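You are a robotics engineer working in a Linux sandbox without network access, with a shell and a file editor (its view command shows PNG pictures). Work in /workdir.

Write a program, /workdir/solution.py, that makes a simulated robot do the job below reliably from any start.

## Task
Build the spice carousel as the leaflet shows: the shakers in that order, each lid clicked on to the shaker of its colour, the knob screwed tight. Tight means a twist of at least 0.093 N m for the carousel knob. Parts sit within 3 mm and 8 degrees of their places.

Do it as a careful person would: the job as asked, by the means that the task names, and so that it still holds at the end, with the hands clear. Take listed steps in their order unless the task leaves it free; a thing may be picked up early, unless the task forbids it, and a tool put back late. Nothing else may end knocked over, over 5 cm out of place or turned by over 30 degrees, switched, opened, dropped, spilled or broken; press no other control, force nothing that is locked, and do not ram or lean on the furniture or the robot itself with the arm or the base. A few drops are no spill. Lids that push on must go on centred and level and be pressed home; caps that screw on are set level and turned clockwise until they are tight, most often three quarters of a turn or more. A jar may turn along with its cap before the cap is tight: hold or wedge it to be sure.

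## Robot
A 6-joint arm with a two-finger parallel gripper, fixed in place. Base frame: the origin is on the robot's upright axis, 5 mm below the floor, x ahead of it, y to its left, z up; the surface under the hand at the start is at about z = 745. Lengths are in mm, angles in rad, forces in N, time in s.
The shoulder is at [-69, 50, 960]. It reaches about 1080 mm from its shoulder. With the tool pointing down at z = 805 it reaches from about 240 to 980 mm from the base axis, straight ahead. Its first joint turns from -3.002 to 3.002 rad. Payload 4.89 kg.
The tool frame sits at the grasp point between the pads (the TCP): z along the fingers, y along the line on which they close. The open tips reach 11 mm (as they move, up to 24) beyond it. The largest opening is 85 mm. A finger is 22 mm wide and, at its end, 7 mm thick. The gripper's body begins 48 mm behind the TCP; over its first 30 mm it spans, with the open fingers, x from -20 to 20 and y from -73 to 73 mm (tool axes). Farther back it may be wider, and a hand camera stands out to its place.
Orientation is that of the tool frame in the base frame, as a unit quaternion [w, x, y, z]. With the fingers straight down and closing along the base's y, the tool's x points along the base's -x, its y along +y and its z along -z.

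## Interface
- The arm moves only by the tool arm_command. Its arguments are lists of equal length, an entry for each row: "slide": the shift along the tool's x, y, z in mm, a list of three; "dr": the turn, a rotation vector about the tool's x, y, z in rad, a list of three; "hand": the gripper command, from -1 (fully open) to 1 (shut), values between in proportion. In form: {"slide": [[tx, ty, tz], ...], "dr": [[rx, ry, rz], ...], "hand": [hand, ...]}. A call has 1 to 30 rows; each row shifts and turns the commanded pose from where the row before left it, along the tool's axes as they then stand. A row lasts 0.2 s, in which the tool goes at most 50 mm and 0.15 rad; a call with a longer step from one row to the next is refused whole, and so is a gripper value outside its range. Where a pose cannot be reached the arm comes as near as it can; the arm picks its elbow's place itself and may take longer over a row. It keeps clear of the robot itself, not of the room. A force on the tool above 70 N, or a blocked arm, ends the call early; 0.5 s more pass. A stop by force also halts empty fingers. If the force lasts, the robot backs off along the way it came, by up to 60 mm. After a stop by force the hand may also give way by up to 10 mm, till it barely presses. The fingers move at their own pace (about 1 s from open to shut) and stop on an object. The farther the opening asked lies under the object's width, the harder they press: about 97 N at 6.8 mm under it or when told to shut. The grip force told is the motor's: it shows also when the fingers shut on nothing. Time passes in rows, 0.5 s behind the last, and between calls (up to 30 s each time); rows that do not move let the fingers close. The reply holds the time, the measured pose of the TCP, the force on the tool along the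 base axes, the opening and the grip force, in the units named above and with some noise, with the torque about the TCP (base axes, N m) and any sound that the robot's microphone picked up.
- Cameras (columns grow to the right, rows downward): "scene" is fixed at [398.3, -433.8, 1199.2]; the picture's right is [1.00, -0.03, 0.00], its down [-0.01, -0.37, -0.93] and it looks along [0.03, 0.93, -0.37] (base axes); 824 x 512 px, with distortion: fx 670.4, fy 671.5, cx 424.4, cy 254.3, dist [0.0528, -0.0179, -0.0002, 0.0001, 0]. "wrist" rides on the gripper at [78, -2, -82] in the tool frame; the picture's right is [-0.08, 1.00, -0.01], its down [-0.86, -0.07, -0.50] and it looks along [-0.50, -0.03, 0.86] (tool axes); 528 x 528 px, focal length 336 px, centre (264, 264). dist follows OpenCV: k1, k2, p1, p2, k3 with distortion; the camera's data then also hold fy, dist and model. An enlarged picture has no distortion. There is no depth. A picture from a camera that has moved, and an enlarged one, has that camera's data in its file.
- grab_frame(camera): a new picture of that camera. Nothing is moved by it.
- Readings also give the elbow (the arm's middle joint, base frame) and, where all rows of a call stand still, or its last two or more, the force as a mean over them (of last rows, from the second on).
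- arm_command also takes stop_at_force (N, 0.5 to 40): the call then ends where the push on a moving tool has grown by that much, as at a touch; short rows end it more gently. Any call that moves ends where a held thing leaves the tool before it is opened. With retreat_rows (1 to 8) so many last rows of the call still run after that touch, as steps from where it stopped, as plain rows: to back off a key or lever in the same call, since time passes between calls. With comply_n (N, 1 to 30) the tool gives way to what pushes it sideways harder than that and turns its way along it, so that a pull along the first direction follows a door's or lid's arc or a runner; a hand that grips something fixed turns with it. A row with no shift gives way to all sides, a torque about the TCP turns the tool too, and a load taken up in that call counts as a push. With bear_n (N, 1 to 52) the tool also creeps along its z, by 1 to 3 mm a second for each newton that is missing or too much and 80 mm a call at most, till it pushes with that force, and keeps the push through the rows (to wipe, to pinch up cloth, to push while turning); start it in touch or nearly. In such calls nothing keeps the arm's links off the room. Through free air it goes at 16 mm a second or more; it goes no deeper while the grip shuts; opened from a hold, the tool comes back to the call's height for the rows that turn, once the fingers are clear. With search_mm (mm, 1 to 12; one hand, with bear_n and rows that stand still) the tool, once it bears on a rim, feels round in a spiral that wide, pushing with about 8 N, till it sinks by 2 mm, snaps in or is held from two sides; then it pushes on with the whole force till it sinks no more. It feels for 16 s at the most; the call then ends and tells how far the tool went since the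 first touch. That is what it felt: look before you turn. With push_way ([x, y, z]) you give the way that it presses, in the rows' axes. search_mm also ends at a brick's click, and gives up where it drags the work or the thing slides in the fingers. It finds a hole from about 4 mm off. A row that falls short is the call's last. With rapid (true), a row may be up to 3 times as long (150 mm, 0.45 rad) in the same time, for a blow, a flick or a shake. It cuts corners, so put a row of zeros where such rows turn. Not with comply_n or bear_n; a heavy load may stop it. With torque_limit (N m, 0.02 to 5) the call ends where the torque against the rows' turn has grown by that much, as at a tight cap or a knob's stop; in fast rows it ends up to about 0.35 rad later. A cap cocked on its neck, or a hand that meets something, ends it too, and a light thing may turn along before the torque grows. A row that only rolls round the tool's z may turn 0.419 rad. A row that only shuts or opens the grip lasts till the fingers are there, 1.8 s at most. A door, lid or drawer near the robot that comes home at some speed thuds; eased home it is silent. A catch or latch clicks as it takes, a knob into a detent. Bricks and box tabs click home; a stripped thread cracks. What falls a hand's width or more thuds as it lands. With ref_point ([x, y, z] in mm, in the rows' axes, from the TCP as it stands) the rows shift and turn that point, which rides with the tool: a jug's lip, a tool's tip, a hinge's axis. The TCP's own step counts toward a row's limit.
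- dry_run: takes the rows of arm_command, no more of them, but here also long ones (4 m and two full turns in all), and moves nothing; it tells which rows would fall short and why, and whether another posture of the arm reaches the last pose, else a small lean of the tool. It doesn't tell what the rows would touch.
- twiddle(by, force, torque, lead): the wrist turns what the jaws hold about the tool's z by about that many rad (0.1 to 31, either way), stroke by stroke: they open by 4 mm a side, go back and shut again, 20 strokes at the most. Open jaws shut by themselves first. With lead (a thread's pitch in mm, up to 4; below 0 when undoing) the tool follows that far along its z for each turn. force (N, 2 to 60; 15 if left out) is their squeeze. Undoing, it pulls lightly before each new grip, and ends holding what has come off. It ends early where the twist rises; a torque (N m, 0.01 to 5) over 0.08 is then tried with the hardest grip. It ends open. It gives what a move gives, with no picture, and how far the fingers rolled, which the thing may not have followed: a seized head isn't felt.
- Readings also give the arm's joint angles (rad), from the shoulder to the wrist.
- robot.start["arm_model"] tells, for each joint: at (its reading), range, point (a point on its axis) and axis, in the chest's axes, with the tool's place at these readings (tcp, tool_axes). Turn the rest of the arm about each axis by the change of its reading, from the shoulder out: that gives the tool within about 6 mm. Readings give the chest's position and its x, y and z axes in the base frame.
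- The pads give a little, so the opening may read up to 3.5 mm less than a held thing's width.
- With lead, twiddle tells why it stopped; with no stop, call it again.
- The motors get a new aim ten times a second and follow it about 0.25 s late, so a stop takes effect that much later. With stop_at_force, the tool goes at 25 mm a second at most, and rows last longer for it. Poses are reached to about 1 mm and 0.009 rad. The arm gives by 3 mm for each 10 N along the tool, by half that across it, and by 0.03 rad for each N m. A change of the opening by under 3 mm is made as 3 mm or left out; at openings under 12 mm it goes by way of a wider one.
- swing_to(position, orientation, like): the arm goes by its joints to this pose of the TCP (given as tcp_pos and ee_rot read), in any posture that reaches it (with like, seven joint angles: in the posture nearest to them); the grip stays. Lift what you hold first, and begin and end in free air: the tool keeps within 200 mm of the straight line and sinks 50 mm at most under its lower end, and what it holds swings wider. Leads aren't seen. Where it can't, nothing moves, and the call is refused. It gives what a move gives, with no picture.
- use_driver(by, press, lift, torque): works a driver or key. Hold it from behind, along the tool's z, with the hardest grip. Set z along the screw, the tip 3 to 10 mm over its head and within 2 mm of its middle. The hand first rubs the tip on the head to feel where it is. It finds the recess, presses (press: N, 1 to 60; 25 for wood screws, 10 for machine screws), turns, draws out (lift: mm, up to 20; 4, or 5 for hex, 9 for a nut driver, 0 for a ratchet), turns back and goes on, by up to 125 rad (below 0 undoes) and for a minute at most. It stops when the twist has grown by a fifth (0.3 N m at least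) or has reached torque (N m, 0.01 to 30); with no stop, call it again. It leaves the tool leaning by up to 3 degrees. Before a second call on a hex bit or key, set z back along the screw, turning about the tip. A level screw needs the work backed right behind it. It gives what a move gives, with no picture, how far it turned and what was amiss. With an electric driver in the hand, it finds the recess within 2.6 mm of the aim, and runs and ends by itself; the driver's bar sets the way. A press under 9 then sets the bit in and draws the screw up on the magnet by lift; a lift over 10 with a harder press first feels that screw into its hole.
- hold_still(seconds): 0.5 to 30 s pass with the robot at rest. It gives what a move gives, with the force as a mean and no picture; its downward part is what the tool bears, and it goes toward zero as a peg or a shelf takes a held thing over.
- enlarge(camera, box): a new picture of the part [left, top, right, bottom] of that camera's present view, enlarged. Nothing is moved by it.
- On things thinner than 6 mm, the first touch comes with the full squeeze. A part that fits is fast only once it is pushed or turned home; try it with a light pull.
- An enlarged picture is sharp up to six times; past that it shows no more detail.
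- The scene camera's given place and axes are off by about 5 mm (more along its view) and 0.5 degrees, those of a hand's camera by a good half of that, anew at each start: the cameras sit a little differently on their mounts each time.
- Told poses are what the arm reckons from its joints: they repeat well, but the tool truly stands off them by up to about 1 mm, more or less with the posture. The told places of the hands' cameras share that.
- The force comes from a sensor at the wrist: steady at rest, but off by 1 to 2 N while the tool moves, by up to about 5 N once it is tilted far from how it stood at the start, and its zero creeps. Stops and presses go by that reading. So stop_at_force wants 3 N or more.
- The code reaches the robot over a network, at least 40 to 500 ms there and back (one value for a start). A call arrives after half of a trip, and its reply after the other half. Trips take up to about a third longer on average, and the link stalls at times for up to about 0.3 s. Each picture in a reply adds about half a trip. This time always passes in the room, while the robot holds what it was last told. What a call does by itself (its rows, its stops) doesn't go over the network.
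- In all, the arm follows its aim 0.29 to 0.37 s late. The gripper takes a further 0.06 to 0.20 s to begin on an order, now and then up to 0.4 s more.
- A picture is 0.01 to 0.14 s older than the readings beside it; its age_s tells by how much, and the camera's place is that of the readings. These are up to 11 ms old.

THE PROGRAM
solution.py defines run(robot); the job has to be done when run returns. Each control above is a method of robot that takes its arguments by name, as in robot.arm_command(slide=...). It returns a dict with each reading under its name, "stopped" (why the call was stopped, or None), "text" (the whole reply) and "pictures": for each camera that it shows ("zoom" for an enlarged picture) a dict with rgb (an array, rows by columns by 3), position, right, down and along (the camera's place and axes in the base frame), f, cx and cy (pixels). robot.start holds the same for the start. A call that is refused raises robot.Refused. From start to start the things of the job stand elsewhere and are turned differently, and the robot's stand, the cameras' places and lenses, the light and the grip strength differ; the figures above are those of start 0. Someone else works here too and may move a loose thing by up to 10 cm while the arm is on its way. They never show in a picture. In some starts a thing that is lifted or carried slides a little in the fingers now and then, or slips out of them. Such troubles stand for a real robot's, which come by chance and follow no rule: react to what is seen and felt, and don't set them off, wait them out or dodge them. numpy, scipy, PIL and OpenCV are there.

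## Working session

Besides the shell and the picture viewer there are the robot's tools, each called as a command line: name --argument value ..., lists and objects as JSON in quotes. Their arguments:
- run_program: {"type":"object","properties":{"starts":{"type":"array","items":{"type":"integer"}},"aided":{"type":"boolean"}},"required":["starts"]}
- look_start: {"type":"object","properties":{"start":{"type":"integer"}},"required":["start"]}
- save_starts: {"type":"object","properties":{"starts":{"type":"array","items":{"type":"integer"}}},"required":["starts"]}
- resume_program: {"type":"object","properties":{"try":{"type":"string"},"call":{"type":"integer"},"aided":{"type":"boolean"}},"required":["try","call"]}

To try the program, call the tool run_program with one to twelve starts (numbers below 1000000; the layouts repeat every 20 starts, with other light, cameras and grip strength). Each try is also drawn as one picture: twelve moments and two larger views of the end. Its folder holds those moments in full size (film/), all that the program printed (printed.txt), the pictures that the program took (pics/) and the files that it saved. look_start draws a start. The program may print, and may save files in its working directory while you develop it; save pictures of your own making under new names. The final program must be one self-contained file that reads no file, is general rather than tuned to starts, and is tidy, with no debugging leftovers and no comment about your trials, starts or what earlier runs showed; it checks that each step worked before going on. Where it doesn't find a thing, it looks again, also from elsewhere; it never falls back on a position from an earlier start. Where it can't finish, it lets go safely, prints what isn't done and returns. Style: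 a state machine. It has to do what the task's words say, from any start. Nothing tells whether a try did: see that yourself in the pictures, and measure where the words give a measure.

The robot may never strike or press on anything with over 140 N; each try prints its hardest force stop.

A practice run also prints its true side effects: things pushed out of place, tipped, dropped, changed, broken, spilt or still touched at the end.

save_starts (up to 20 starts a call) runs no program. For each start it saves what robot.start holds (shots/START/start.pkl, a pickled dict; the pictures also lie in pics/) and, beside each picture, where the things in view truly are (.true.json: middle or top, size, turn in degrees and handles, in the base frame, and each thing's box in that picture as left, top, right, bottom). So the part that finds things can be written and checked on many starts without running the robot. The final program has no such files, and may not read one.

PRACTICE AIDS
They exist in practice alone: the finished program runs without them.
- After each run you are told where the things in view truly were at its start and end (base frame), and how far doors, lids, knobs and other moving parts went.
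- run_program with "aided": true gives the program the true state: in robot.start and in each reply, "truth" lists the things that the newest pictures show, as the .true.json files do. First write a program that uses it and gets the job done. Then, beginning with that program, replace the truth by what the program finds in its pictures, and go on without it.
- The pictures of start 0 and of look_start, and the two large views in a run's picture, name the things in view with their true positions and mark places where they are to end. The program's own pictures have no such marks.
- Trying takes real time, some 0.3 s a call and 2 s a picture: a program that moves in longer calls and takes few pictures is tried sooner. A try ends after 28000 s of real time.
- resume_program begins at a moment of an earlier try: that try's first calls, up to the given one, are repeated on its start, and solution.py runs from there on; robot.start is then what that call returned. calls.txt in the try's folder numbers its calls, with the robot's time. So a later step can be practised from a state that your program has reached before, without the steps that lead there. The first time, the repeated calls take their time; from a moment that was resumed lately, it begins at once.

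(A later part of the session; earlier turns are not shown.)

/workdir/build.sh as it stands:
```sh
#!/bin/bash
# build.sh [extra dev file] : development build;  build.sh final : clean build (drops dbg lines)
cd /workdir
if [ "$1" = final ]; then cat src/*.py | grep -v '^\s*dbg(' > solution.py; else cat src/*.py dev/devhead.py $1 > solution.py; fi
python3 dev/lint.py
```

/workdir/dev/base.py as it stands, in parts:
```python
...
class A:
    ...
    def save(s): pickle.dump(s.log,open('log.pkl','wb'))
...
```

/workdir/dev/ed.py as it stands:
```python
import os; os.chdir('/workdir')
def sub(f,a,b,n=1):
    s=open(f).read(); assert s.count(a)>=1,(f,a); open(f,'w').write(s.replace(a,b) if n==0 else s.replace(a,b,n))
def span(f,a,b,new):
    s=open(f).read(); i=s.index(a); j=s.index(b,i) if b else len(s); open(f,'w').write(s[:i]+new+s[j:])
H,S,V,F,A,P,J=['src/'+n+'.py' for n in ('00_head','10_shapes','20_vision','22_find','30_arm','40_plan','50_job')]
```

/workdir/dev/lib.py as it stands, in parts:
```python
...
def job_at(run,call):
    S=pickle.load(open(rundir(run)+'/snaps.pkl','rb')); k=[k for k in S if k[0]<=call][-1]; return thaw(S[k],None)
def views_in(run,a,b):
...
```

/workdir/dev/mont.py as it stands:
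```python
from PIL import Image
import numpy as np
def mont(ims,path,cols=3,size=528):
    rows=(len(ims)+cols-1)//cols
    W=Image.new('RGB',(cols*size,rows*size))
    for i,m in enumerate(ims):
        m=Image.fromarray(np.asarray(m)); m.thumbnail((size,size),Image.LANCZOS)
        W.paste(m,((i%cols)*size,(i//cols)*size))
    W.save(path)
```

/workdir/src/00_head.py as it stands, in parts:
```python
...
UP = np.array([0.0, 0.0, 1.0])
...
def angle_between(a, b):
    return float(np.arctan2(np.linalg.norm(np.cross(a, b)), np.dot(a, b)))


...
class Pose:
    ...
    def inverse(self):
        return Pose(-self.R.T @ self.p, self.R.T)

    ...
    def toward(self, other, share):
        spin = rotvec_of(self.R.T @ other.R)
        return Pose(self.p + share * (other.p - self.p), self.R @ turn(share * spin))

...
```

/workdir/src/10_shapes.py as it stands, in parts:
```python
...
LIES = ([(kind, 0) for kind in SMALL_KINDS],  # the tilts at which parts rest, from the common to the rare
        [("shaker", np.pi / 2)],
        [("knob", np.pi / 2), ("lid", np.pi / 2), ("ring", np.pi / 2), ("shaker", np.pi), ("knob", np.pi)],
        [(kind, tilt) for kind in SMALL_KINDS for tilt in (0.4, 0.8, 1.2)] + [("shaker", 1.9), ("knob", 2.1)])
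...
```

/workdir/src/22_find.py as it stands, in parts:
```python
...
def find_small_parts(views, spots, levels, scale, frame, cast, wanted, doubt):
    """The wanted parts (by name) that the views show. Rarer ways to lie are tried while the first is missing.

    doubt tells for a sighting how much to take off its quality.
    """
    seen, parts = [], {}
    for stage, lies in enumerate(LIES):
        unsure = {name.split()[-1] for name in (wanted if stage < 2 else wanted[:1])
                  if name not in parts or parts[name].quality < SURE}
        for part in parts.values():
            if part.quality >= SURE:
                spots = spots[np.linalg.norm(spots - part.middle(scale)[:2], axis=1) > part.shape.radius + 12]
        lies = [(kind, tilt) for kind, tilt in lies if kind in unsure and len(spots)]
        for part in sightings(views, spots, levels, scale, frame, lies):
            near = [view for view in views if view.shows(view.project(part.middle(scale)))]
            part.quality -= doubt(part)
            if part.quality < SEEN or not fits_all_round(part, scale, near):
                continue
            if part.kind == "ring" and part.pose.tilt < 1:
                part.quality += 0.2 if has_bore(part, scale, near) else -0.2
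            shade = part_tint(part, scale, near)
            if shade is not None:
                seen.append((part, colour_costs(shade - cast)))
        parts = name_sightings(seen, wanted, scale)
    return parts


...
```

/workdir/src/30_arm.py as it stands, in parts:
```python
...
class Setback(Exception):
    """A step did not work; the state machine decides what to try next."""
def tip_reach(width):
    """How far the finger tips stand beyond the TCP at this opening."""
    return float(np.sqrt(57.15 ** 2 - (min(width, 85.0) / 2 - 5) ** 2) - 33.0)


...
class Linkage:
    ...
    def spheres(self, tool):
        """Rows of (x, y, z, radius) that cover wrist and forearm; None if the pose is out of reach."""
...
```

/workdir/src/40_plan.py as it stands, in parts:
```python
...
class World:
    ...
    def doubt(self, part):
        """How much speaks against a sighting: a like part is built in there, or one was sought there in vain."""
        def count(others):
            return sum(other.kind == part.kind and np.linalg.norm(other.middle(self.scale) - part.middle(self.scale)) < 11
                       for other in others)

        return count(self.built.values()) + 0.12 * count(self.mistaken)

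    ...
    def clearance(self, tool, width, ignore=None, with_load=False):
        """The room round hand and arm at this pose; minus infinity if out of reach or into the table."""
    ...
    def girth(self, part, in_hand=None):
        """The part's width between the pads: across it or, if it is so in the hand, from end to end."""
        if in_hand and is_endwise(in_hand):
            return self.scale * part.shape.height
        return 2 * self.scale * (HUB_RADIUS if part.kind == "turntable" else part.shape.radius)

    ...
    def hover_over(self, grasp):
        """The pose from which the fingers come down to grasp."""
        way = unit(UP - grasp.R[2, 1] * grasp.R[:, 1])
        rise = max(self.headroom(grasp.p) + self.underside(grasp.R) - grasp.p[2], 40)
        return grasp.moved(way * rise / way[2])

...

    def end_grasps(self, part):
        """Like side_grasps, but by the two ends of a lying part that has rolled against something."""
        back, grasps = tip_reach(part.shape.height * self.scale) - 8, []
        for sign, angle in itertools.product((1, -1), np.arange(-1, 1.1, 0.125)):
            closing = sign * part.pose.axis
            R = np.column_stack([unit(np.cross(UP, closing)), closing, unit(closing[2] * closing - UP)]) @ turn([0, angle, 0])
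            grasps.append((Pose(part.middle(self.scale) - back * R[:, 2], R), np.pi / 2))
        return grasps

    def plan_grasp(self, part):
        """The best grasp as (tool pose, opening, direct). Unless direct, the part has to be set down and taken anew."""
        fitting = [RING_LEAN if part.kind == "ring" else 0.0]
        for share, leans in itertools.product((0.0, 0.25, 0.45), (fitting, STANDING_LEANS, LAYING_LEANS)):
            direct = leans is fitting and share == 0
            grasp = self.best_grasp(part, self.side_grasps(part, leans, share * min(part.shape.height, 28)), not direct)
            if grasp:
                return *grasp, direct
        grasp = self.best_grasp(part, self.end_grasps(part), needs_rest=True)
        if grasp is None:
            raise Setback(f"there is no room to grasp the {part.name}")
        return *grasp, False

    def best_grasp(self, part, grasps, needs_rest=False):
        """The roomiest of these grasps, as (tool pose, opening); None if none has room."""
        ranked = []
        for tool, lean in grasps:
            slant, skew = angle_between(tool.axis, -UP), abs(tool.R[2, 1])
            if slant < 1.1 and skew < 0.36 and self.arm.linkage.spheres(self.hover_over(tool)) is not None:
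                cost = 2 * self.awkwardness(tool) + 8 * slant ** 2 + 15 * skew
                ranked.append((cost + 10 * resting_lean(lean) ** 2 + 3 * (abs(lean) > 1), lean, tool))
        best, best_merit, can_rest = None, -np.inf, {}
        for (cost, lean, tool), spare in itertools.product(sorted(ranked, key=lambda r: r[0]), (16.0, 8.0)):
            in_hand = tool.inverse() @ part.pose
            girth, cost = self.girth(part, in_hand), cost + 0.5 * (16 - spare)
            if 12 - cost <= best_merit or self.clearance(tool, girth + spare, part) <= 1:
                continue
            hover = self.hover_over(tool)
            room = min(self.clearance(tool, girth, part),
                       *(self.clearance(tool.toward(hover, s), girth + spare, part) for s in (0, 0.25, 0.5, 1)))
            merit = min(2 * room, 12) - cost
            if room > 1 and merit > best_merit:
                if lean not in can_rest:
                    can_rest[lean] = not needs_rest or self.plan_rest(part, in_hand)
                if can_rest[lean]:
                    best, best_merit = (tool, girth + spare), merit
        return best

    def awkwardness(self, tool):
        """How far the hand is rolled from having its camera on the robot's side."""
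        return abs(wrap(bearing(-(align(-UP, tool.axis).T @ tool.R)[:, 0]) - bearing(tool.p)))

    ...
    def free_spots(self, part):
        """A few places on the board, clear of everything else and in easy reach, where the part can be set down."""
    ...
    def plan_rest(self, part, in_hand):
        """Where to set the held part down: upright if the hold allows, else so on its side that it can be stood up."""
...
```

```bash
cd /workdir && dev/seg 020_start26 671 790 150 "held kept|stop_at_force|tint|STATE"; cat > /tmp/a.py <<'E'
exec(open('/workdir/dev/lib.py').read())
j=job_at('20_26',677); w=j.world; p=w.loose[j.step]
print(p.pose.p,p.pose.axis)
for tool,lean in w.end_grasps(p):
    ih=tool.inverse()@p.pose; g=w.girth(p,ih)
    print('slant %.2f skew %.2f'%(angle_between(tool.axis,-UP),abs(tool.R[2,1])), w.arm.linkage.spheres(w.hover_over(tool)) is not None, 'awk %.1f'%w.awkwardness(tool), np.array([w.clearance(tool,g+s,p) for s in (0,8,16)]), np.array([w.clearance(tool.toward(w.hover_over(tool),s),g+8,p) for s in (.25,.5,1)]))
tool=w.end_grasps(p)[8][0]; print(w.plan_rest(p,tool.inverse()@p.pose)); print(w.free_spots(p))
E
python3 /tmp/a.py
```

```text
[677]    ways [(107, 0.65, 0.7), (69, 0.51, 0.51), (73, 0.69, 0.69)]
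[677] locate black lid [658.78 518.33 760.54] 72.64 0.69 moved [  7.84 -10.62  -3.73] above board 11.64
[677] SETBACK PICK black lid there is no room to grasp the black lid
[683]    ways [(73, 0.71, 0.71), (123, 0.32, 0.36), (108, 0.65, 0.72)]
[683] locate black lid [658.72 518.46 760.54] 72.68 0.71 moved [-0.06  0.13  0.  ] above board 11.65
[683] SETBACK PICK black lid there is no room to grasp the black lid
[699] map black lid [655. 524. 762.] t104 q0.48; blue lid [368. 379. 754.] t2 q0.74 
[703] track turntable [-0.13 -0.   -0.09] -0.03 0.6
[707] match [-1.54  0.77  1.1   0.57  0.47]
[713] on carousel [(array([542., 546., 857.]), 49, np.float64(0.5))]
[719]    ways [(65, 0.14, 0.14), (99, 0.05, 0.05), (115, 0.24, 0.22)]
[719] locate black lid [546.67 548.9  862.86] 115.16 0.24 moved [ 8.72  6.02 10.18] above board 113.97
[719] SETBACK LOCATE black lid the black lid is not where it was seen
[735] map black lid [655. 523. 762.] t103 q0.45; blue lid [368. 379. 754.] t2 q0.74 
[739] track turntable [ 0.04 -0.05  0.17] 0.02 0.6
[743] match [-1.54  0.74  1.07  0.62  0.45]
[749] on carousel [(array([607., 470., 857.]), 60, np.float64(0.59))]
[755]    ways [(66, 0.23, 0.23), (100, 0.13, 0.13), (113, 0.31, 0.3)]
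[755] locate black lid [608.59 473.91 869.34] 113.19 0.31 moved [ 6.29  7.69 15.9 ] above board 120.45
[755] SETBACK LOCATE black lid the black lid is not where it was seen
[771] map black lid [397. 341. 760.] t103 q0.46; blue lid [368. 379. 753.] t3 q0.75 
[775] track turntable [-0.08 -0.05 -0.  ] 0.01 0.6
[779] match [-1.6   0.8   1.15  0.65  0.48]
[785] on carousel [(array([548., 497., 828.]), 46, np.float64(0.51))]

[658.78 518.33 760.54] [-0.58  0.76  0.3 ]
slant 1.03 skew 0.30 True awk 0.2 [-inf -inf -inf] [  -inf -19.14  -8.77]
slant 0.91 skew 0.30 True awk 0.2 [-inf -inf -inf] [-34.7  -20.69  -9.7 ]
slant 0.80 skew 0.30 True awk 0.1 [-inf -inf -inf] [-27.74 -20.35  -9.44]
slant 0.69 skew 0.30 True awk 0.1 [-31.49 -31.49 -31.49] [-19.96 -15.67  -1.28]
slant 0.58 skew 0.30 True awk 0.1 [-19.31 -19.31 -19.31] [-19.54 -13.5    6.1 ]
slant 0.48 skew 0.30 True awk 0.1 [-17.25 -17.25 -17.25] [-16.64  -8.72  16.44]
slant 0.39 skew 0.30 True awk 0.1 [-19.28 -19.28 -19.28] [-14.33  -2.78  31.22]
slant 0.33 skew 0.30 True awk 0.0 [-18.05 -18.05 -18.05] [-9.55  7.04 40.85]
slant 0.30 skew 0.30 True awk 0.0 [-11.93 -11.93 -11.93] [-1.08 18.31 37.88]
slant 0.33 skew 0.30 True awk 0.0 [-4.97 -4.97 -4.97] [-3.    5.74 25.66]
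slant 0.39 skew 0.30 True awk 0.0 [-3. -3. -3.] [-3.   -3.   13.86]
slant 0.48 skew 0.30 True awk 0.0 [-17.06 -17.06 -17.06] [-6.74 -3.    1.34]
slant 0.58 skew 0.30 False awk 0.1 [-inf -inf -inf] [-inf -inf -inf]
slant 0.69 skew 0.30 False awk 0.1 [-inf -inf -inf] [-inf -inf -inf]
slant 0.80 skew 0.30 False awk 0.1 [-inf -inf -inf] [-inf -inf -inf]
slant 0.91 skew 0.30 False awk 0.1 [-inf -inf -inf] [-inf -inf -inf]
slant 1.03 skew 0.30 False awk 0.1 [-inf -inf -inf] [-inf -inf -inf]
slant 1.03 skew 0.30 False awk 3.0 [-inf -inf -inf] [-inf -inf -inf]
slant 0.91 skew 0.30 False awk 3.0 [-inf -inf -inf] [-inf -inf -inf]
slant 0.80 skew 0.30 False awk 3.0 [-inf -inf -inf] [-inf -inf -inf]
slant 0.69 skew 0.30 False awk 3.1 [-inf -inf -inf] [-inf -inf -inf]
slant 0.58 skew 0.30 False awk 3.1 [-inf -inf -inf] [-inf -inf -inf]
slant 0.48 skew 0.30 False awk 3.1 [-inf -inf -inf] [-inf -inf -inf]
slant 0.39 skew 0.30 False awk 3.1 [-inf -inf -inf] [-inf -inf -inf]
slant 0.33 skew 0.30 False awk 3.1 [-inf -inf -inf] [-inf -inf -inf]
slant 0.30 skew 0.30 False awk 3.1 [-inf -inf -inf] [-inf -inf -inf]
slant 0.33 skew 0.30 False awk 3.1 [-inf -inf -inf] [-inf -inf -inf]
slant 0.39 skew 0.30 False awk 3.1 [-inf -inf -inf] [-inf -inf -inf]
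slant 0.48 skew 0.30 False awk 3.1 [-inf -inf -inf] [-inf -inf -inf]
slant 0.58 skew 0.30 False awk 3.0 [-inf -inf -inf] [-inf -inf -inf]
slant 0.69 skew 0.30 False awk 3.0 [-inf -inf -inf] [-inf -inf -inf]
slant 0.80 skew 0.30 False awk 3.0 [-inf -inf -inf] [-inf -inf -inf]
slant 0.91 skew 0.30 False awk 3.0 [-inf -inf -inf] [-inf -inf -inf]
slant 1.03 skew 0.30 False awk 3.0 [-inf -inf -inf] [-inf -inf -inf]
<__main__.Pose object at 0x7f1c86e4e690>
[array([654.67, 298.  , 748.9 ]), array([410.82, 583.28, 748.9 ]), array([586.47, 263.37, 748.9 ]), array([370.47, 513.3 , 748.9 ]), array([656.45, 223.02, 748.9 ]), array([511.5 , 261.58, 748.9 ])]
```

```bash
cd /workdir && cat > /tmp/e.py <<'E'
exec(open('/workdir/dev/ed.py').read())
sub(P,'def end_grasps(self, part):','def end_grasps(self, part, higher):')
sub(P,'back, grasps = tip_reach(part.shape.height * self.scale) - 8, []','back, grasps = tip_reach(part.shape.height * self.scale) - 8 + higher, []')
sub(P,'np.arange(-1, 1.1, 0.125)','np.linspace(-1, 1, 33)')
span(P,'        grasp = self.best_grasp(part, self.end_grasps','    def best_grasp','''        for higher in (0, 0.7 * part.shape.radius):
            grasp = self.best_grasp(part, self.end_grasps(part, higher), needs_rest=True)
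            if grasp:
                return *grasp, False
        raise Setback(f"there is no room to grasp the {part.name}")

''')
sub(F,'part.quality -= doubt(part)\n','part.quality -= doubt(part) + 0.1 * (stage == len(LIES) - 1)\n')
E
python3 /tmp/e.py; cat > /tmp/a.py <<'E'
exec(open('/workdir/dev/lib.py').read())
j=job_at('20_26',677); w=j.world; p=w.loose[j.step]
t=time.time(); g=w.plan_grasp(p); print(g[0].p,g[0].axis,g[1:],w.clearance(g[0],g[1],p),time.time()-t)
E
python3 /tmp/a.py; python3 dev/plan_test.py layouts; ./build.sh dev/x2.py
```

```text
0 -
1 . . . . (1.1). . . (0.8). . (0.4). . . . 0.3s
2 . . . . . . . (0.2). (0.2). . . . . 0.3s
3 -
4 . . . . . . . . . . . . . 0.2s
5 -
6 -
7 . . . . . . . . . . . . . 0.2s
8 . . . . . . . . . . . . . 0.2s
9 . . . . (0.6). . . . . . . . . 0.2s
10 . . . . . . . . . . . . (0.2). 0.2s
11 . . . . . . . . . . (0.2). . . 0.2s
12 . . . . . (0.7). (1.6)(0.8). . . . . . . 0.4s
13 -
14 -
15 -
16 . . . . . . (0.7). (0.8). . . . . . 0.3s
17 -
18 . . . . . . . . . . . . . 0.1s
19 . . . . . . . . . . . (0.2). . 0.2sTraceback (most recent call last):
  File "/tmp/a.py", line 3, in <module>
    t=time.time(); g=w.plan_grasp(p); print(g[0].p,g[0].axis,g[1:],w.clearance(g[0],g[1],p),time.time()-t)
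                     ~~~~~~~~~~~~^^^
  File "<string>", line 1283, in plan_grasp
Setback: there is no room to grasp the black lid
```

run_program --starts '[44,51,39,35,34,22]' --aided true

```text
start 44: the program ran to its end; ended at 1478 s after 608 calls; force stops 0; side effects: carousel bearing was dropped, not set down; carousel tray was dropped, not set down; picture: runs/021_start44/film.png
truly, at the start (base frame, mm): bearing ring middle [461.0, -115.0, 743.0], turned -20.0 degrees; spice turntable middle [639.0, 133.0, 773.0], turned -51.0 degrees; red paprika shaker middle [468.0, -323.0, 773.0], turned -145.0 degrees; green marjoram shaker middle [585.0, -184.0, 773.0], turned -131.0 degrees; yellow caraway shaker middle [548.0, -415.0, 765.0], turned 63.0 degrees; black pepper shaker middle [695.0, -255.0, 773.0], turned -157.0 degrees; blue garlic shaker middle [530.0, -45.0, 773.0], turned 114.0 degrees; red shaker lid middle [607.0, -286.0, 748.0], turned -72.0 degrees; green shaker lid middle [717.0, -358.0, 748.0], turned 51.0 degrees; yellow shaker lid middle [497.0, 161.0, 746.0], turned 110.0 degrees; black shaker lid middle [468.0, -221.0, 748.0], turned 125.0 degrees; blue shaker lid middle [526.0, -140.0, 748.0], turned 43.0 degrees; carousel knob middle [537.0, 208.0, 754.0], turned 126.0 degrees
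truly, at the end (base frame, mm): spice turntable middle [651.0, -61.0, 807.0], turned -96.0 degrees; red paprika shaker middle [468.0, -323.0, 773.0], turned -145.0 degrees; green marjoram shaker middle [576.0, -205.0, 773.0], turned -142.0 degrees; yellow caraway shaker middle [548.0, -415.0, 765.0], turned 63.0 degrees; black pepper shaker middle [695.0, -255.0, 773.0], turned -157.0 degrees; blue garlic shaker middle [530.0, -45.0, 773.0], turned 114.0 degrees; red shaker lid middle [607.0, -286.0, 748.0], turned -72.0 degrees; green shaker lid middle [717.0, -358.0, 748.0], turned 51.0 degrees; yellow shaker lid middle [497.0, 161.0, 746.0], turned 110.0 degrees; black shaker lid middle [468.0, -221.0, 748.0], turned 125.0 degrees; blue shaker lid middle [526.0, -140.0, 748.0], turned 43.0 degrees; carousel knob middle [638.0, -9.0, 798.0], turned 35.0 degrees; carousel foot middle [650.0, -60.0, 800.0], turned -96.0 degrees; carousel parts board middle [631.0, -58.0, 736.0], turned -96.0 degrees
CARRY (ring): emulated slip
CARRY (ring): emulated slip
CARRY (turntable): emulated slip
CARRY (turntable): emulated slip
CARRY (knob): emulated slip
LOCATE (knob): the knob is not where it was seen
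LOCATE (knob): the knob is not where it was seen
LOCATE (knob): the knob is not where it was seen
LOCATE (knob): the knob is not where it was seen
LOCATE (knob): the knob is not where it was seen
LOCATE (knob): the knob is not where it was seen
LOCATE (knob): the knob is not where it was seen
LOCATE (knob): the knob is not where it was seen
LOCATE (knob): the knob is not where it was seen
Not done: knob, red shaker, green shaker, yellow shaker, black shaker, blue shaker, red lid, green lid, yellow lid, black lid, blue lid

start 51: the program ran to its end; ended at 1236 s after 539 calls; force stops 0; side effects: none; picture: runs/021_start51/film.png
truly, at the start (base frame, mm): bearing ring middle [505.0, 70.0, 763.0], turned -130.0 degrees; spice turntable middle [652.0, 241.0, 790.0], turned 158.0 degrees; red paprika shaker middle [460.0, -233.0, 782.0], turned 169.0 degrees; green marjoram shaker middle [538.0, -250.0, 790.0], turned -142.0 degrees; yellow caraway shaker middle [650.0, -168.0, 790.0], turned -138.0 degrees; black pepper shaker middle [616.0, -309.0, 790.0], turned -76.0 degrees; blue garlic shaker middle [541.0, -128.0, 790.0], turned -169.0 degrees; red shaker lid middle [629.0, -253.0, 765.0], turned 55.0 degrees; green shaker lid middle [696.0, -298.0, 765.0], turned -43.0 degrees; yellow shaker lid middle [475.0, -70.0, 765.0], turned -82.0 degrees; black shaker lid middle [714.0, -207.0, 765.0], turned -40.0 degrees; blue shaker lid middle [561.0, -379.0, 763.0], turned -138.0 degrees; carousel knob middle [503.0, 211.0, 772.0], turned 38.0 degrees; carousel foot middle [645.0, -23.0, 816.0], turned -88.0 degrees; carousel parts board middle [627.0, -23.0, 754.0], turned -88.0 degrees; spice carousel leaflet middle [898.0, -15.0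, 883.0], turned -89.0 degrees
truly, at the end (base frame, mm): spice turntable middle [646.0, -24.0, 823.0], turned 56.0 degrees; red paprika shaker middle [460.0, -233.0, 782.0], turned 169.0 degrees; green marjoram shaker middle [538.0, -250.0, 790.0], turned -142.0 degrees; yellow caraway shaker middle [650.0, -168.0, 790.0], turned -138.0 degrees; black pepper shaker middle [616.0, -309.0, 790.0], turned -76.0 degrees; blue garlic shaker middle [541.0, -128.0, 790.0], turned -169.0 degrees; red shaker lid middle [629.0, -253.0, 765.0], turned 55.0 degrees; green shaker lid middle [696.0, -298.0, 765.0], turned -43.0 degrees; yellow shaker lid middle [475.0, -70.0, 765.0], turned -82.0 degrees; black shaker lid middle [714.0, -207.0, 765.0], turned -40.0 degrees; blue shaker lid middle [561.0, -379.0, 763.0], turned -138.0 degrees; carousel knob middle [646.0, -23.0, 874.0], turned -165.0 degrees; carousel foot middle [646.0, -23.0, 816.0], turned -89.0 degrees; carousel parts board middle [627.0, -23.0, 754.0], turned -88.0 degrees; spice carousel leaflet middle [898.0, -15.0, 883.0], turned -89.0 degrees
CARRY (ring): emulated slip
CARRY (ring): emulated slip
CARRY (turntable): emulated slip
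CARRY (turntable): emulated slip
CARRY (knob): emulated slip
LOCATE (knob): the knob is not where it was seen
LOCATE (knob): the knob is not where it was seen
CARRY (knob): emulated slip
Not done: red shaker, green shaker, yellow shaker, black shaker, blue shaker, red lid, green lid, yellow lid, black lid, blue lid

start 39: the program ran to its end; ended at 2112 s after 727 calls; force stops 0; side effects: carousel tray was dropped, not set down; picture: runs/021_start39/film.png
truly, at the start (base frame, mm): bearing ring middle [491.0, -37.0, 755.0], turned -10.0 degrees; spice turntable middle [647.0, 229.0, 782.0], turned -132.0 degrees; red paprika shaker middle [568.0, -298.0, 783.0], turned 68.0 degrees; green marjoram shaker middle [534.0, -217.0, 783.0], turned 151.0 degrees; yellow caraway shaker middle [749.0, -329.0, 783.0], turned 69.0 degrees; black pepper shaker middle [527.0, -125.0, 783.0], turned 164.0 degrees; blue garlic shaker middle [715.0, -220.0, 783.0], turned 26.0 degrees; red shaker lid middle [479.0, -263.0, 757.0], turned 151.0 degrees; green shaker lid middle [742.0, -380.0, 757.0], turned -70.0 degrees; yellow shaker lid middle [473.0, 241.0, 757.0], turned 55.0 degrees; black shaker lid middle [456.0, 32.0, 755.0], turned 125.0 degrees; blue shaker lid middle [505.0, -399.0, 749.0], turned 167.0 degrees; carousel knob middle [492.0, 136.0, 764.0], turned -96.0 degrees; carousel foot middle [642.0, -39.0, 809.0], turned -91.0 degrees; carousel parts board middle [622.0, -39.0, 746.0], turned -91.0 degrees
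truly, at the end (base frame, mm): bearing ring middle [641.0, -39.0, 779.0], turned 30.0 degrees; spice turntable middle [643.0, 40.0, 833.0], turned -170.0 degrees; red paprika shaker middle [568.0, -298.0, 783.0], turned 68.0 degrees; green marjoram shaker middle [534.0, -217.0, 783.0], turned 151.0 degrees; yellow caraway shaker middle [749.0, -329.0, 783.0], turned 69.0 degrees; black pepper shaker middle [498.0, -136.0, 783.0], turned -178.0 degrees; blue garlic shaker middle [715.0, -220.0, 783.0], turned 26.0 degrees; red shaker lid middle [479.0, -263.0, 757.0], turned 151.0 degrees; green shaker lid middle [742.0, -380.0, 757.0], turned -70.0 degrees; yellow shaker lid middle [473.0, 241.0, 757.0], turned 55.0 degrees; black shaker lid middle [456.0, 32.0, 755.0], turned 125.0 degrees; blue shaker lid middle [505.0, -399.0, 749.0], turned 167.0 degrees; carousel knob middle [492.0, 136.0, 764.0], turned -96.0 degrees; carousel foot middle [642.0, -39.0, 809.0], turned -91.0 degrees; carousel parts board middle [622.0, -39.0, 746.0], turned -91.0 degrees
CARRY (ring): emulated slip
CARRY (ring): emulated slip
CARRY (turntable): emulated slip
SURVEY (turntable): the turntable is not found
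SURVEY (turntable): the turntable is not found
SURVEY (turntable): the turntable is not found
SURVEY (turntable): the turntable is not found
SURVEY (turntable): the turntable is not found
SURVEY (turntable): the turntable is not found
SURVEY (turntable): the turntable is not found
SURVEY (turntable): the turntable is not found
SURVEY (turntable): the turntable is not found
Not done: turntable, knob, red shaker, green shaker, yellow shaker, black shaker, blue shaker, red lid, green lid, yellow lid, black lid, blue lid

start 35: the program ran to its end; ended at 1403 s after 646 calls; force stops 0; side effects: none; picture: runs/021_start35/film.png
truly, at the start (base frame, mm): bearing ring middle [496.0, 181.0, 755.0], turned 158.0 degrees; spice turntable middle [747.0, 314.0, 785.0], turned 82.0 degrees; red paprika shaker middle [474.0, -275.0, 785.0], turned 110.0 degrees; green marjoram shaker middle [641.0, -278.0, 785.0], turned 104.0 degrees; yellow caraway shaker middle [498.0, -133.0, 785.0], turned 108.0 degrees; black pepper shaker middle [668.0, -118.0, 785.0], turned -23.0 degrees; blue garlic shaker middle [783.0, -295.0, 785.0], turned -86.0 degrees; red shaker lid middle [560.0, -209.0, 761.0], turned -2.0 degrees; green shaker lid middle [484.0, -28.0, 758.0], turned 165.0 degrees; yellow shaker lid middle [566.0, -265.0, 761.0], turned -137.0 degrees; black shaker lid middle [522.0, 94.0, 761.0], turned -56.0 degrees; blue shaker lid middle [569.0, -80.0, 761.0], turned 139.0 degrees; carousel knob middle [531.0, 231.0, 767.0], turned 120.0 degrees; carousel foot middle [678.0, 33.0, 811.0], turned -95.0 degrees; carousel parts board middle [658.0, 35.0, 749.0], turned -95.0 degrees
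truly, at the end (base frame, mm): spice turntable middle [676.0, 37.0, 818.0], turned -97.0 degrees; red paprika shaker middle [474.0, -275.0, 785.0], turned 110.0 degrees; green marjoram shaker middle [641.0, -278.0, 785.0], turned 104.0 degrees; yellow caraway shaker middle [498.0, -133.0, 785.0], turned 108.0 degrees; black pepper shaker middle [668.0, -118.0, 785.0], turned -23.0 degrees; blue garlic shaker middle [783.0, -295.0, 785.0], turned -86.0 degrees; red shaker lid middle [560.0, -209.0, 761.0], turned -2.0 degrees; green shaker lid middle [484.0, -28.0, 758.0], turned 165.0 degrees; yellow shaker lid middle [566.0, -265.0, 761.0], turned -137.0 degrees; black shaker lid middle [522.0, 94.0, 761.0], turned -56.0 degrees; blue shaker lid middle [569.0, -81.0, 761.0], turned 139.0 degrees; carousel knob middle [675.0, 38.0, 868.0], turned 60.0 degrees; carousel foot middle [675.0, 38.0, 811.0], turned -97.0 degrees; carousel parts board middle [658.0, 35.0, 749.0], turned -95.0 degrees; spice carousel leaflet middle [930.0, 13.0, 878.0], turned -96.0 degrees
CARRY (ring): emulated slip
CARRY (ring): emulated slip
INSPECT (ring): the ring does not sit in its place
PICK (ring): the arm did not get there: stopped in row 7: the held thing left the tool; the commanded pose is now the measured one
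CARRY (turntable): emulated slip
CARRY (turntable): emulated slip
SURVEY (turntable): the turntable is not found
CARRY (knob): emulated slip
CARRY (knob): emulated slip
PICK (knob): there is no room to grasp the knob
Not done: red shaker, green shaker, yellow shaker, black shaker, blue shaker, red lid, green lid, yellow lid, black lid, blue lid

start 34: the program ran to its end; ended at 1408 s after 571 calls; force stops 0; side effects: none; picture: runs/021_start34/film.png
truly, at the start (base frame, mm): bearing ring middle [671.0, 262.0, 757.0], turned -140.0 degrees; spice turntable middle [875.0, 262.0, 788.0], turned -64.0 degrees; red paprika shaker middle [896.0, -209.0, 788.0], turned 30.0 degrees; green marjoram shaker middle [931.0, -112.0, 788.0], turned 47.0 degrees; yellow caraway shaker middle [830.0, -189.0, 788.0], turned -18.0 degrees; black pepper shaker middle [942.0, -277.0, 788.0], turned -172.0 degrees; blue garlic shaker middle [595.0, -178.0, 767.0], turned -94.0 degrees; red shaker lid middle [749.0, -268.0, 763.0], turned 27.0 degrees; green shaker lid middle [697.0, -108.0, 763.0], turned -1.0 degrees; yellow shaker lid middle [663.0, -67.0, 763.0], turned 82.0 degrees; black shaker lid middle [684.0, 18.0, 763.0], turned 25.0 degrees; blue shaker lid middle [761.0, -189.0, 763.0], turned -62.0 degrees; carousel knob middle [776.0, 139.0, 770.0], turned -69.0 degrees
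truly, at the end (base frame, mm): spice turntable middle [845.0, 31.0, 821.0], turned -96.0 degrees; red paprika shaker middle [896.0, -209.0, 788.0], turned 30.0 degrees; green marjoram shaker middle [931.0, -112.0, 788.0], turned 47.0 degrees; yellow caraway shaker middle [830.0, -189.0, 788.0], turned -18.0 degrees; black pepper shaker middle [942.0, -277.0, 788.0], turned -172.0 degrees; blue garlic shaker middle [595.0, -178.0, 767.0], turned -94.0 degrees; red shaker lid middle [749.0, -268.0, 763.0], turned 27.0 degrees; green shaker lid middle [697.0, -108.0, 763.0], turned -1.0 degrees; yellow shaker lid middle [663.0, -67.0, 763.0], turned 82.0 degrees; black shaker lid middle [684.0, 18.0, 763.0], turned 25.0 degrees; blue shaker lid middle [761.0, -189.0, 763.0], turned -62.0 degrees; carousel knob middle [845.0, 32.0, 872.0], turned -95.0 degrees; carousel foot middle [845.0, 32.0, 814.0], turned -96.0 degrees; carousel parts board middle [826.0, 33.0, 752.0], turned -95.0 degrees; spice carousel leaflet middle [1101.0, -2.0, 880.0], turned -94.0 degrees
CARRY (ring): emulated slip
CARRY (ring): emulated slip
CARRY (turntable): emulated slip
CARRY (turntable): emulated slip
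CARRY (knob): emulated slip
CARRY (knob): emulated slip
LOCATE (knob): the knob is not where it was seen
Not done: red shaker, green shaker, yellow shaker, black shaker, blue shaker, red lid, green lid, yellow lid, black lid, blue lid

start 22: the program ran to its end; ended at 1985 s after 716 calls; force stops 0; side effects: carousel tray was dropped, not set down; picture: runs/021_start22/film.png
truly, at the start (base frame, mm): bearing ring middle [356.0, 538.0, 759.0], turned 150.0 degrees; spice turntable middle [359.0, 803.0, 789.0], turned 113.0 degrees; red paprika shaker middle [673.0, 652.0, 789.0], turned 20.0 degrees; green marjoram shaker middle [664.0, 525.0, 789.0], turned -26.0 degrees; yellow caraway shaker middle [686.0, 333.0, 789.0], turned -23.0 degrees; black pepper shaker middle [732.0, 422.0, 789.0], turned -126.0 degrees; blue garlic shaker middle [841.0, 534.0, 789.0], turned 116.0 degrees; red shaker lid middle [783.0, 588.0, 765.0], turned -75.0 degrees; green shaker lid middle [441.0, 475.0, 762.0], turned -129.0 degrees; yellow shaker lid middle [202.0, 671.0, 762.0], turned 5.0 degrees; black shaker lid middle [557.0, 413.0, 765.0], turned -43.0 degrees; blue shaker lid middle [606.0, 458.0, 765.0], turned 85.0 degrees; carousel knob middle [497.0, 495.0, 771.0], turned 122.0 degrees
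truly, at the end (base frame, mm): bearing ring middle [519.0, 654.0, 786.0], turned -36.0 degrees; spice turntable middle [472.0, 699.0, 840.0], turned 91.0 degrees; red paprika shaker middle [673.0, 652.0, 789.0], turned 20.0 degrees; green marjoram shaker middle [664.0, 525.0, 789.0], turned -26.0 degrees; yellow caraway shaker middle [686.0, 333.0, 789.0], turned -23.0 degrees; black pepper shaker middle [732.0, 422.0, 789.0], turned -126.0 degrees; blue garlic shaker middle [841.0, 534.0, 789.0], turned 116.0 degrees; red shaker lid middle [783.0, 588.0, 765.0], turned -75.0 degrees; green shaker lid middle [441.0, 475.0, 762.0], turned -129.0 degrees; yellow shaker lid middle [202.0, 671.0, 762.0], turned 5.0 degrees; black shaker lid middle [557.0, 413.0, 765.0], turned -43.0 degrees; blue shaker lid middle [606.0, 458.0, 765.0], turned 85.0 degrees; carousel knob middle [497.0, 495.0, 771.0], turned 122.0 degrees; carousel foot middle [519.0, 654.0, 815.0], turned -39.0 degrees; carousel parts board middle [507.0, 639.0, 753.0], turned -39.0 degrees; spice carousel leaflet middle [677.0, 848.0, 882.0], turned -39.0 degrees
CARRY (ring): emulated slip
CARRY (ring): emulated slip
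CARRY (turntable): emulated slip
SURVEY (turntable): the turntable is not found
SURVEY (turntable): the turntable is not found
SURVEY (turntable): the turntable is not found
SURVEY (turntable): the turntable is not found
SURVEY (turntable): the turntable is not found
SURVEY (turntable): the turntable is not found
SURVEY (turntable): the turntable is not found
SURVEY (turntable): the turntable is not found
SURVEY (turntable): the turntable is not found
Not done: turntable, knob, red shaker, green shaker, yellow shaker, black shaker, blue shaker, red lid, green lid, yellow lid, black lid, blue lid
```

```bash
cd /workdir && for s in 44 39 22 35; do echo == $s; grep -E "(SETBACK|locate (knob|turn)|on carousel|DROP|TRUTH|track)" runs/021_start$s/dbg.txt | grep -v " ring" | cut -c1-150 | head -24; done
```

```text
== 44
[56] track foot [ 0.02 -0.07 -0.02] -0.0 0.71
[76] track foot [-0.05  0.1  -0.07] -0.0 0.71
[82] on carousel [(array([619., -68., 769.]), 3, 0.88)]
[121] track foot [0.22 0.02 0.04] -0.0 0.67
[141] track foot [-0.15  0.01 -0.11] -0.0 0.69
[147] on carousel [(array([734.,  30., 879.]), 90, 0.47)]
[176] track foot [ 0.14 -0.14 -0.08] -0.0 0.66
[180] track foot [ 0.05 -0.04 -0.09] -0.0 0.66
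[186] locate turntable [640.15 132.93 740.2 ] 0.12 0.69 moved [-0.1  -0.01 -0.27] above board -0.23
[195] DROP turntable 30.0
[195] SETBACK CARRY turntable emulated slip
[200] track foot [ 0.05 -0.07 -0.28] -0.0 0.68
[216] TRUTH turntable [(array([-172.,  -34.,   33.]), [636.0, 114.0, 773.0], 0)]
[220] track foot [ 0.11  0.04 -0.1 ] -0.0 0.7
[226] locate turntable [636.43 113.48 740.08] 0.13 0.66 moved [-0.13 -0.05 -0.27] above board -0.36
[235] DROP turntable 105.0
[235] SETBACK CARRY turntable emulated slip
[240] track foot [-0.25 -0.11  0.14] -0.0 0.56
[260] track foot [ 0.19 -0.02  0.02] -0.0 0.59
[266] on carousel []
[266] TRUTH turntable [(array([-138.,  -26.,   46.]), [640.0, 79.0, 786.0], 10)]
[270] track foot [-0.04  0.24  0.06] -0.0 0.57
[276] locate turntable [640.51  73.56 754.43] 9.76 0.66 moved [-0.07 -0.18  0.02] above board 14.0
[298] track turntable [-0.12  0.06  0.12] 0.05 0.62
== 39
[57] track foot [ 0.46  0.14 -0.13] 0.0 0.59
[77] track foot [ 0.14 -0.01 -0.14] -0.0 0.55
[83] on carousel [(array([619., -59., 780.]), 2, 0.87)]
[105] track foot [-0.27  0.16  0.04] -0.0 0.55
[125] track foot [ 0.11 -0.24 -0.17] -0.0 0.52
[131] on carousel [(array([737., -31., 890.]), 89, 0.4)]
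[162] track foot [ 0.08 -0.26 -0.04] -0.0 0.57
[166] track foot [-0.    0.    0.22] -0.0 0.55
[172] locate turntable [646.19 229.59 752.05] 0.3 0.58 moved [ 0.14 -0.59  0.65] above board 0.95
[181] DROP turntable 12.0
[181] SETBACK CARRY turntable emulated slip
[186] track foot [-0.64 -0.08 -0.03] 0.0 0.36
[206] track foot [0.34 0.17 0.07] 0.0 0.39
[212] on carousel []
[240] track foot [-0.11  0.17  0.07] 0.0 0.37
[246] on carousel []
[246] TRUTH turntable [(array([-79.,  -0.,  82.]), [643.0, 40.0, 833.0], 47)]
[246] SETBACK SURVEY turntable the turntable is not found
[266] track foot [-0.06 -0.25  0.07] 0.0 0.37
[272] on carousel []
[300] track foot [-0.21 -0.01  0.02] 0.0 0.34
[306] on carousel []
[306] TRUTH turntable [(array([-79.,  -0.,  82.]), [643.0, 40.0, 833.0], 47)]
[306] SETBACK SURVEY turntable the turntable is not found
== 22
[57] track foot [ 0.18 -0.15  0.09] 0.0 0.68
[95] track foot [ 0.07 -0.13  0.06] 0.0 0.63
[115] track foot [0.03 0.21 0.06] 0.0 0.63
[121] on carousel [(array([466., 630., 786.]), 1, 0.97)]
[150] track foot [0.28 0.25 0.18] 0.0 0.67
[154] track foot [ 0.05 -0.03 -0.05] 0.0 0.63
[160] locate turntable [359.53 803.5  758.42] 0.14 0.69 moved [-0.07 -0.12 -0.53] above board 0.23
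[170] DROP turntable 12.0
[170] SETBACK CARRY turntable emulated slip
[175] track foot [-0.19 -0.07 -0.02] 0.0 0.44
[195] track foot [ 0.01 -0.12  0.  ] 0.0 0.44
[201] on carousel []
[229] track foot [-0.08  0.22  0.15] 0.0 0.44
[235] on carousel []
[235] TRUTH turntable [(array([-65.,   5.,  82.]), [472.0, 699.0, 840.0], 53)]
[235] SETBACK SURVEY turntable the turntable is not found
[255] track foot [-0.03 -0.23  0.29] 0.0 0.45
[261] on carousel []
[289] track foot [ 0.22 -0.09  0.05] 0.0 0.43
[295] on carousel []
[295] TRUTH turntable [(array([-65.,   5.,  82.]), [472.0, 699.0, 840.0], 53)]
[295] SETBACK SURVEY turntable the turntable is not found
[315] track foot [-0.1   0.08  0.1 ] 0.0 0.45
[321] on carousel []
== 35
[57] track foot [0.09 0.17 0.52] -0.0 0.67
[95] track foot [ 0.01 -0.02  0.49] -0.0 0.67
[115] track foot [-0.17  0.03  0.57] -0.0 0.67
[121] on carousel [(array([659.,  57., 783.]), 3, 0.96)]
[171] track foot [-0.23  2.04 -0.52] 0.0 0.24
[179] track again [675.6   38.12 754.38] 0.66
[199] track foot [ 0.25 -0.14  0.53] -0.0 0.68
[205] on carousel [(array([676.,  38., 783.]), 2, 0.87)]
[219] track foot [-0.32  0.06  0.39] -0.0 0.67
[223] track foot [ 0.18 -0.23  0.51] -0.0 0.68
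[229] locate turntable [747.12 314.32 755.22] 0.14 0.72 moved [ 0.15 -0.57 -0.27] above board 1.3
[239] DROP turntable 0.0
[239] SETBACK CARRY turntable emulated slip
[244] track foot [0.07 0.12 0.28] -0.0 0.62
[260] TRUTH turntable [(array([-146.,   17.,   43.]), [707.0, 177.0, 797.0], 9)]
[264] track foot [0.04 0.02 0.51] -0.0 0.62
[270] locate turntable [706.15 172.03 768.11] 9.36 0.7 moved [ 0.15 -0.24  0.34] above board 14.2
[280] DROP turntable 12.0
[280] SETBACK CARRY turntable emulated slip
[285] track foot [-0.37 -0.06  0.48] 0.0 0.45
[305] track foot [0.19 0.17 0.14] -0.0 0.43
[311] on carousel []
[339] track foot [ 0.04 -0.11  0.25] 0.0 0.47
[345] on carousel []
```

```bash
cd /workdir; dev/seg 021_start44 295 420 150 "held kept|stop_at_force|tint|STATE|map|track" | head -40; dev/seg 021_start35 121 218 170 "held kept|tint|STATE|map|ways"; cat > /tmp/a.py <<'E'
exec(open('/workdir/dev/lib.py').read())
rows=[]
for run,a,b in (('21_39',206,212),('21_22',195,201),('21_35',305,311)):
    j,V=views_in(run,a,b); w=j.world
    rows.append(np.hstack([cv2.resize(v.rgb,(400,400)) for v in V[:3]]))
Image.fromarray(np.vstack(rows)).save('v/a.png')
E
python3 /tmp/a.py
```

```text
[304]    ways [(0, 0.68, 0.68), (178, 0.56, 0.56), (178, 0.55, 0.55)]
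[304] locate knob [537.21 208.22 740.71] 0.48 0.68 moved [-1.8   0.08  2.6 ] above board 0.27
[304] grasp [537.05 208.14 765.82] slant 0.0 roll 0.04 47.36 True 23.69
[306] last look [ 0.41 -0.05 -0.01] 0.74
[310] hold knob [ 0.41 -1.11 25.2 ] [-0.  0. -1.] -> [ 0.45  0.11 25.38] [-0.  0. -1.] 0.86 30.4 31.36
[312]     arm_command {} heard: thud [649.9, -60.5, 912.7] [-0.7, 1.2, 0.6] [-0.14, -0.12, -0.02] 36.3
[313] DROP knob 0
[313] SETBACK CARRY knob emulated slip
[345] on carousel [(array([653., -83., 886.]), 175, 0.69)]
[345] TRUTH knob [(array([-50., -18.,  58.]), [638.0, -9.0, 798.0], 88)]
[351]    ways [(169, 0.21, 0.21), (13, 0.22, 0.22), (13, 0.24, 0.24)]
[351] locate knob [652.53 -78.27 870.96] 12.9 0.24 moved [  0.31   5.08 -28.34] above board 130.53
[351] SETBACK LOCATE knob the knob is not where it was seen
[377] on carousel [(array([653., -83., 886.]), 176, np.float64(0.57))]
[377] TRUTH knob [(array([-50., -18.,  58.]), [638.0, -9.0, 798.0], 88)]
[383]    ways [(169, 0.23, 0.23), (13, 0.22, 0.22), (13, 0.25, 0.25)]
[383] locate knob [652.76 -78.69 871.15] 12.64 0.25 moved [  0.35   5.21 -28.1 ] above board 130.72
[383] SETBACK LOCATE knob the knob is not where it was seen
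[409] on carousel [(array([662., -88., 864.]), 76, np.float64(0.62))]
[409] TRUTH knob [(array([-50., -18.,  58.]), [638.0, -9.0, 798.0], 88)]
[415]    ways [(77, 0.19, 0.19), (116, 0.21, 0.21), (95, 0.14, 0.14)]
[415] locate knob [658.22 -73.85 870.83] 115.61 0.21 moved [-17.48  14.08   9.83] above board 130.39
[415] SETBACK LOCATE knob the knob is not where it was seen

[121] on carousel [(array([659.,  57., 783.]), 3, 0.96)]
[121] TRUTH ring [(array([-22., -20.,  28.]), [660.0, 57.0, 782.0], 0)]
[127] locate ring [659.34  57.15 778.46] 0.58 0.83 moved [ 0.51  0.02 -0.36] above board 24.55
[127] grasp [654.11  58.55 804.3 ] slant 27.5 roll 0.35 57.8 True 4.9
[129] last look [-0.69  0.29 -0.02] 0.78
[134] hold ring [ 7.57 -0.3  25.08] [-0.46 -0.   -0.89] -> [ 7.5   0.14 25.49] [-0.46  0.   -0.89] 0.85 41.6 41.8
[136] sight foot [-0.14 -0.42  0.  ] -0.0 0.78
[138] hold ring [ 7.5   0.14 25.49] [-0.46  0.   -0.89] -> [ 7.39  0.16 25.74] [-0.46  0.   -0.89] 0.9 41.6 41.8
[141] lined up [ 0.4   0.08 -0.39] [ 0.5  0.6 -0.5]
[142]     arm_command {'stop_at_force': 8} stopped in row 6: touch [672.2, 32.8, 880.4] [0.8, 0.8, -1.0] [-0.09, 0.03, -0.06] 41.6
[142] lowered 76.58 [ 0.8  0.8 -1. ]
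[143] hold ring [ 7.39  0.16 25.74] [-0.46  0.   -0.89] -> [ 7.46  0.16 25.81] [-0.48  0.   -0.88] 0.86 41.6 41.8
[144]     arm_command {'bear_n': 8, 'search_mm': 3, 'push_way': [0.46414931692745864, -0.002898095637156026, 0.8857522298235843]} the tool went since the first touch: [-2
[144] searched 0.32 [-4.4 -2.5  6. ]
[146]     arm_command {'stop_at_force': 8} stopped in row 2: touch [670.5, 38.0, 804.4] [-2.2, -0.3, 0.3] [-0.16, -0.02, -0.09] 41.6
[146] lowered 0.52 [-2.2 -0.3  0.3]
[152] inspect ring [-0.77  4.62 -0.27] 0.32 0.54
[152] SETBACK INSPECT ring the ring does not sit in its place
[159] locate ring [675.79  38.23 778.77] 0.7 0.71 moved [-0.8   0.56  1.45] above board 24.85
[159] grasp [670.41  37.77 804.6 ] slant 27.5 roll 0.03 57.8 True 3.23
[161] last look [-0.84 -0.33 -0.01] 0.68
[165]     arm_command {} stopped in row 7: the held thing left the tool; the commanded pose is now the measured one [669.3, 36.7, 916.9] [0.5, 0.6, -1.5] [-0.05, -0.07, -
[165] SETBACK PICK ring the arm did not get there: stopped in row 7: the held thing left the tool; the commanded pose is now the measured one
[171] track foot [-0.23  2.04 -0.52] 0.0 0.24
[179] track again [675.6   38.12 754.38] 0.66
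[199] track foot [ 0.25 -0.14  0.53] -0.0 0.68
[205] on carousel [(array([676.,  38., 783.]), 2, 0.87)]
[205] TRUTH ring [(array([-5., -2., 28.]), [676.0, 38.0, 782.0], 0)]
[211] locate ring [675.61  37.74 778.86] 1.01 0.68 moved [0.12 0.06 0.14] above board 24.94
[215] inspect ring [-0.32 -0.31  1.09] 0.77 0.72
```

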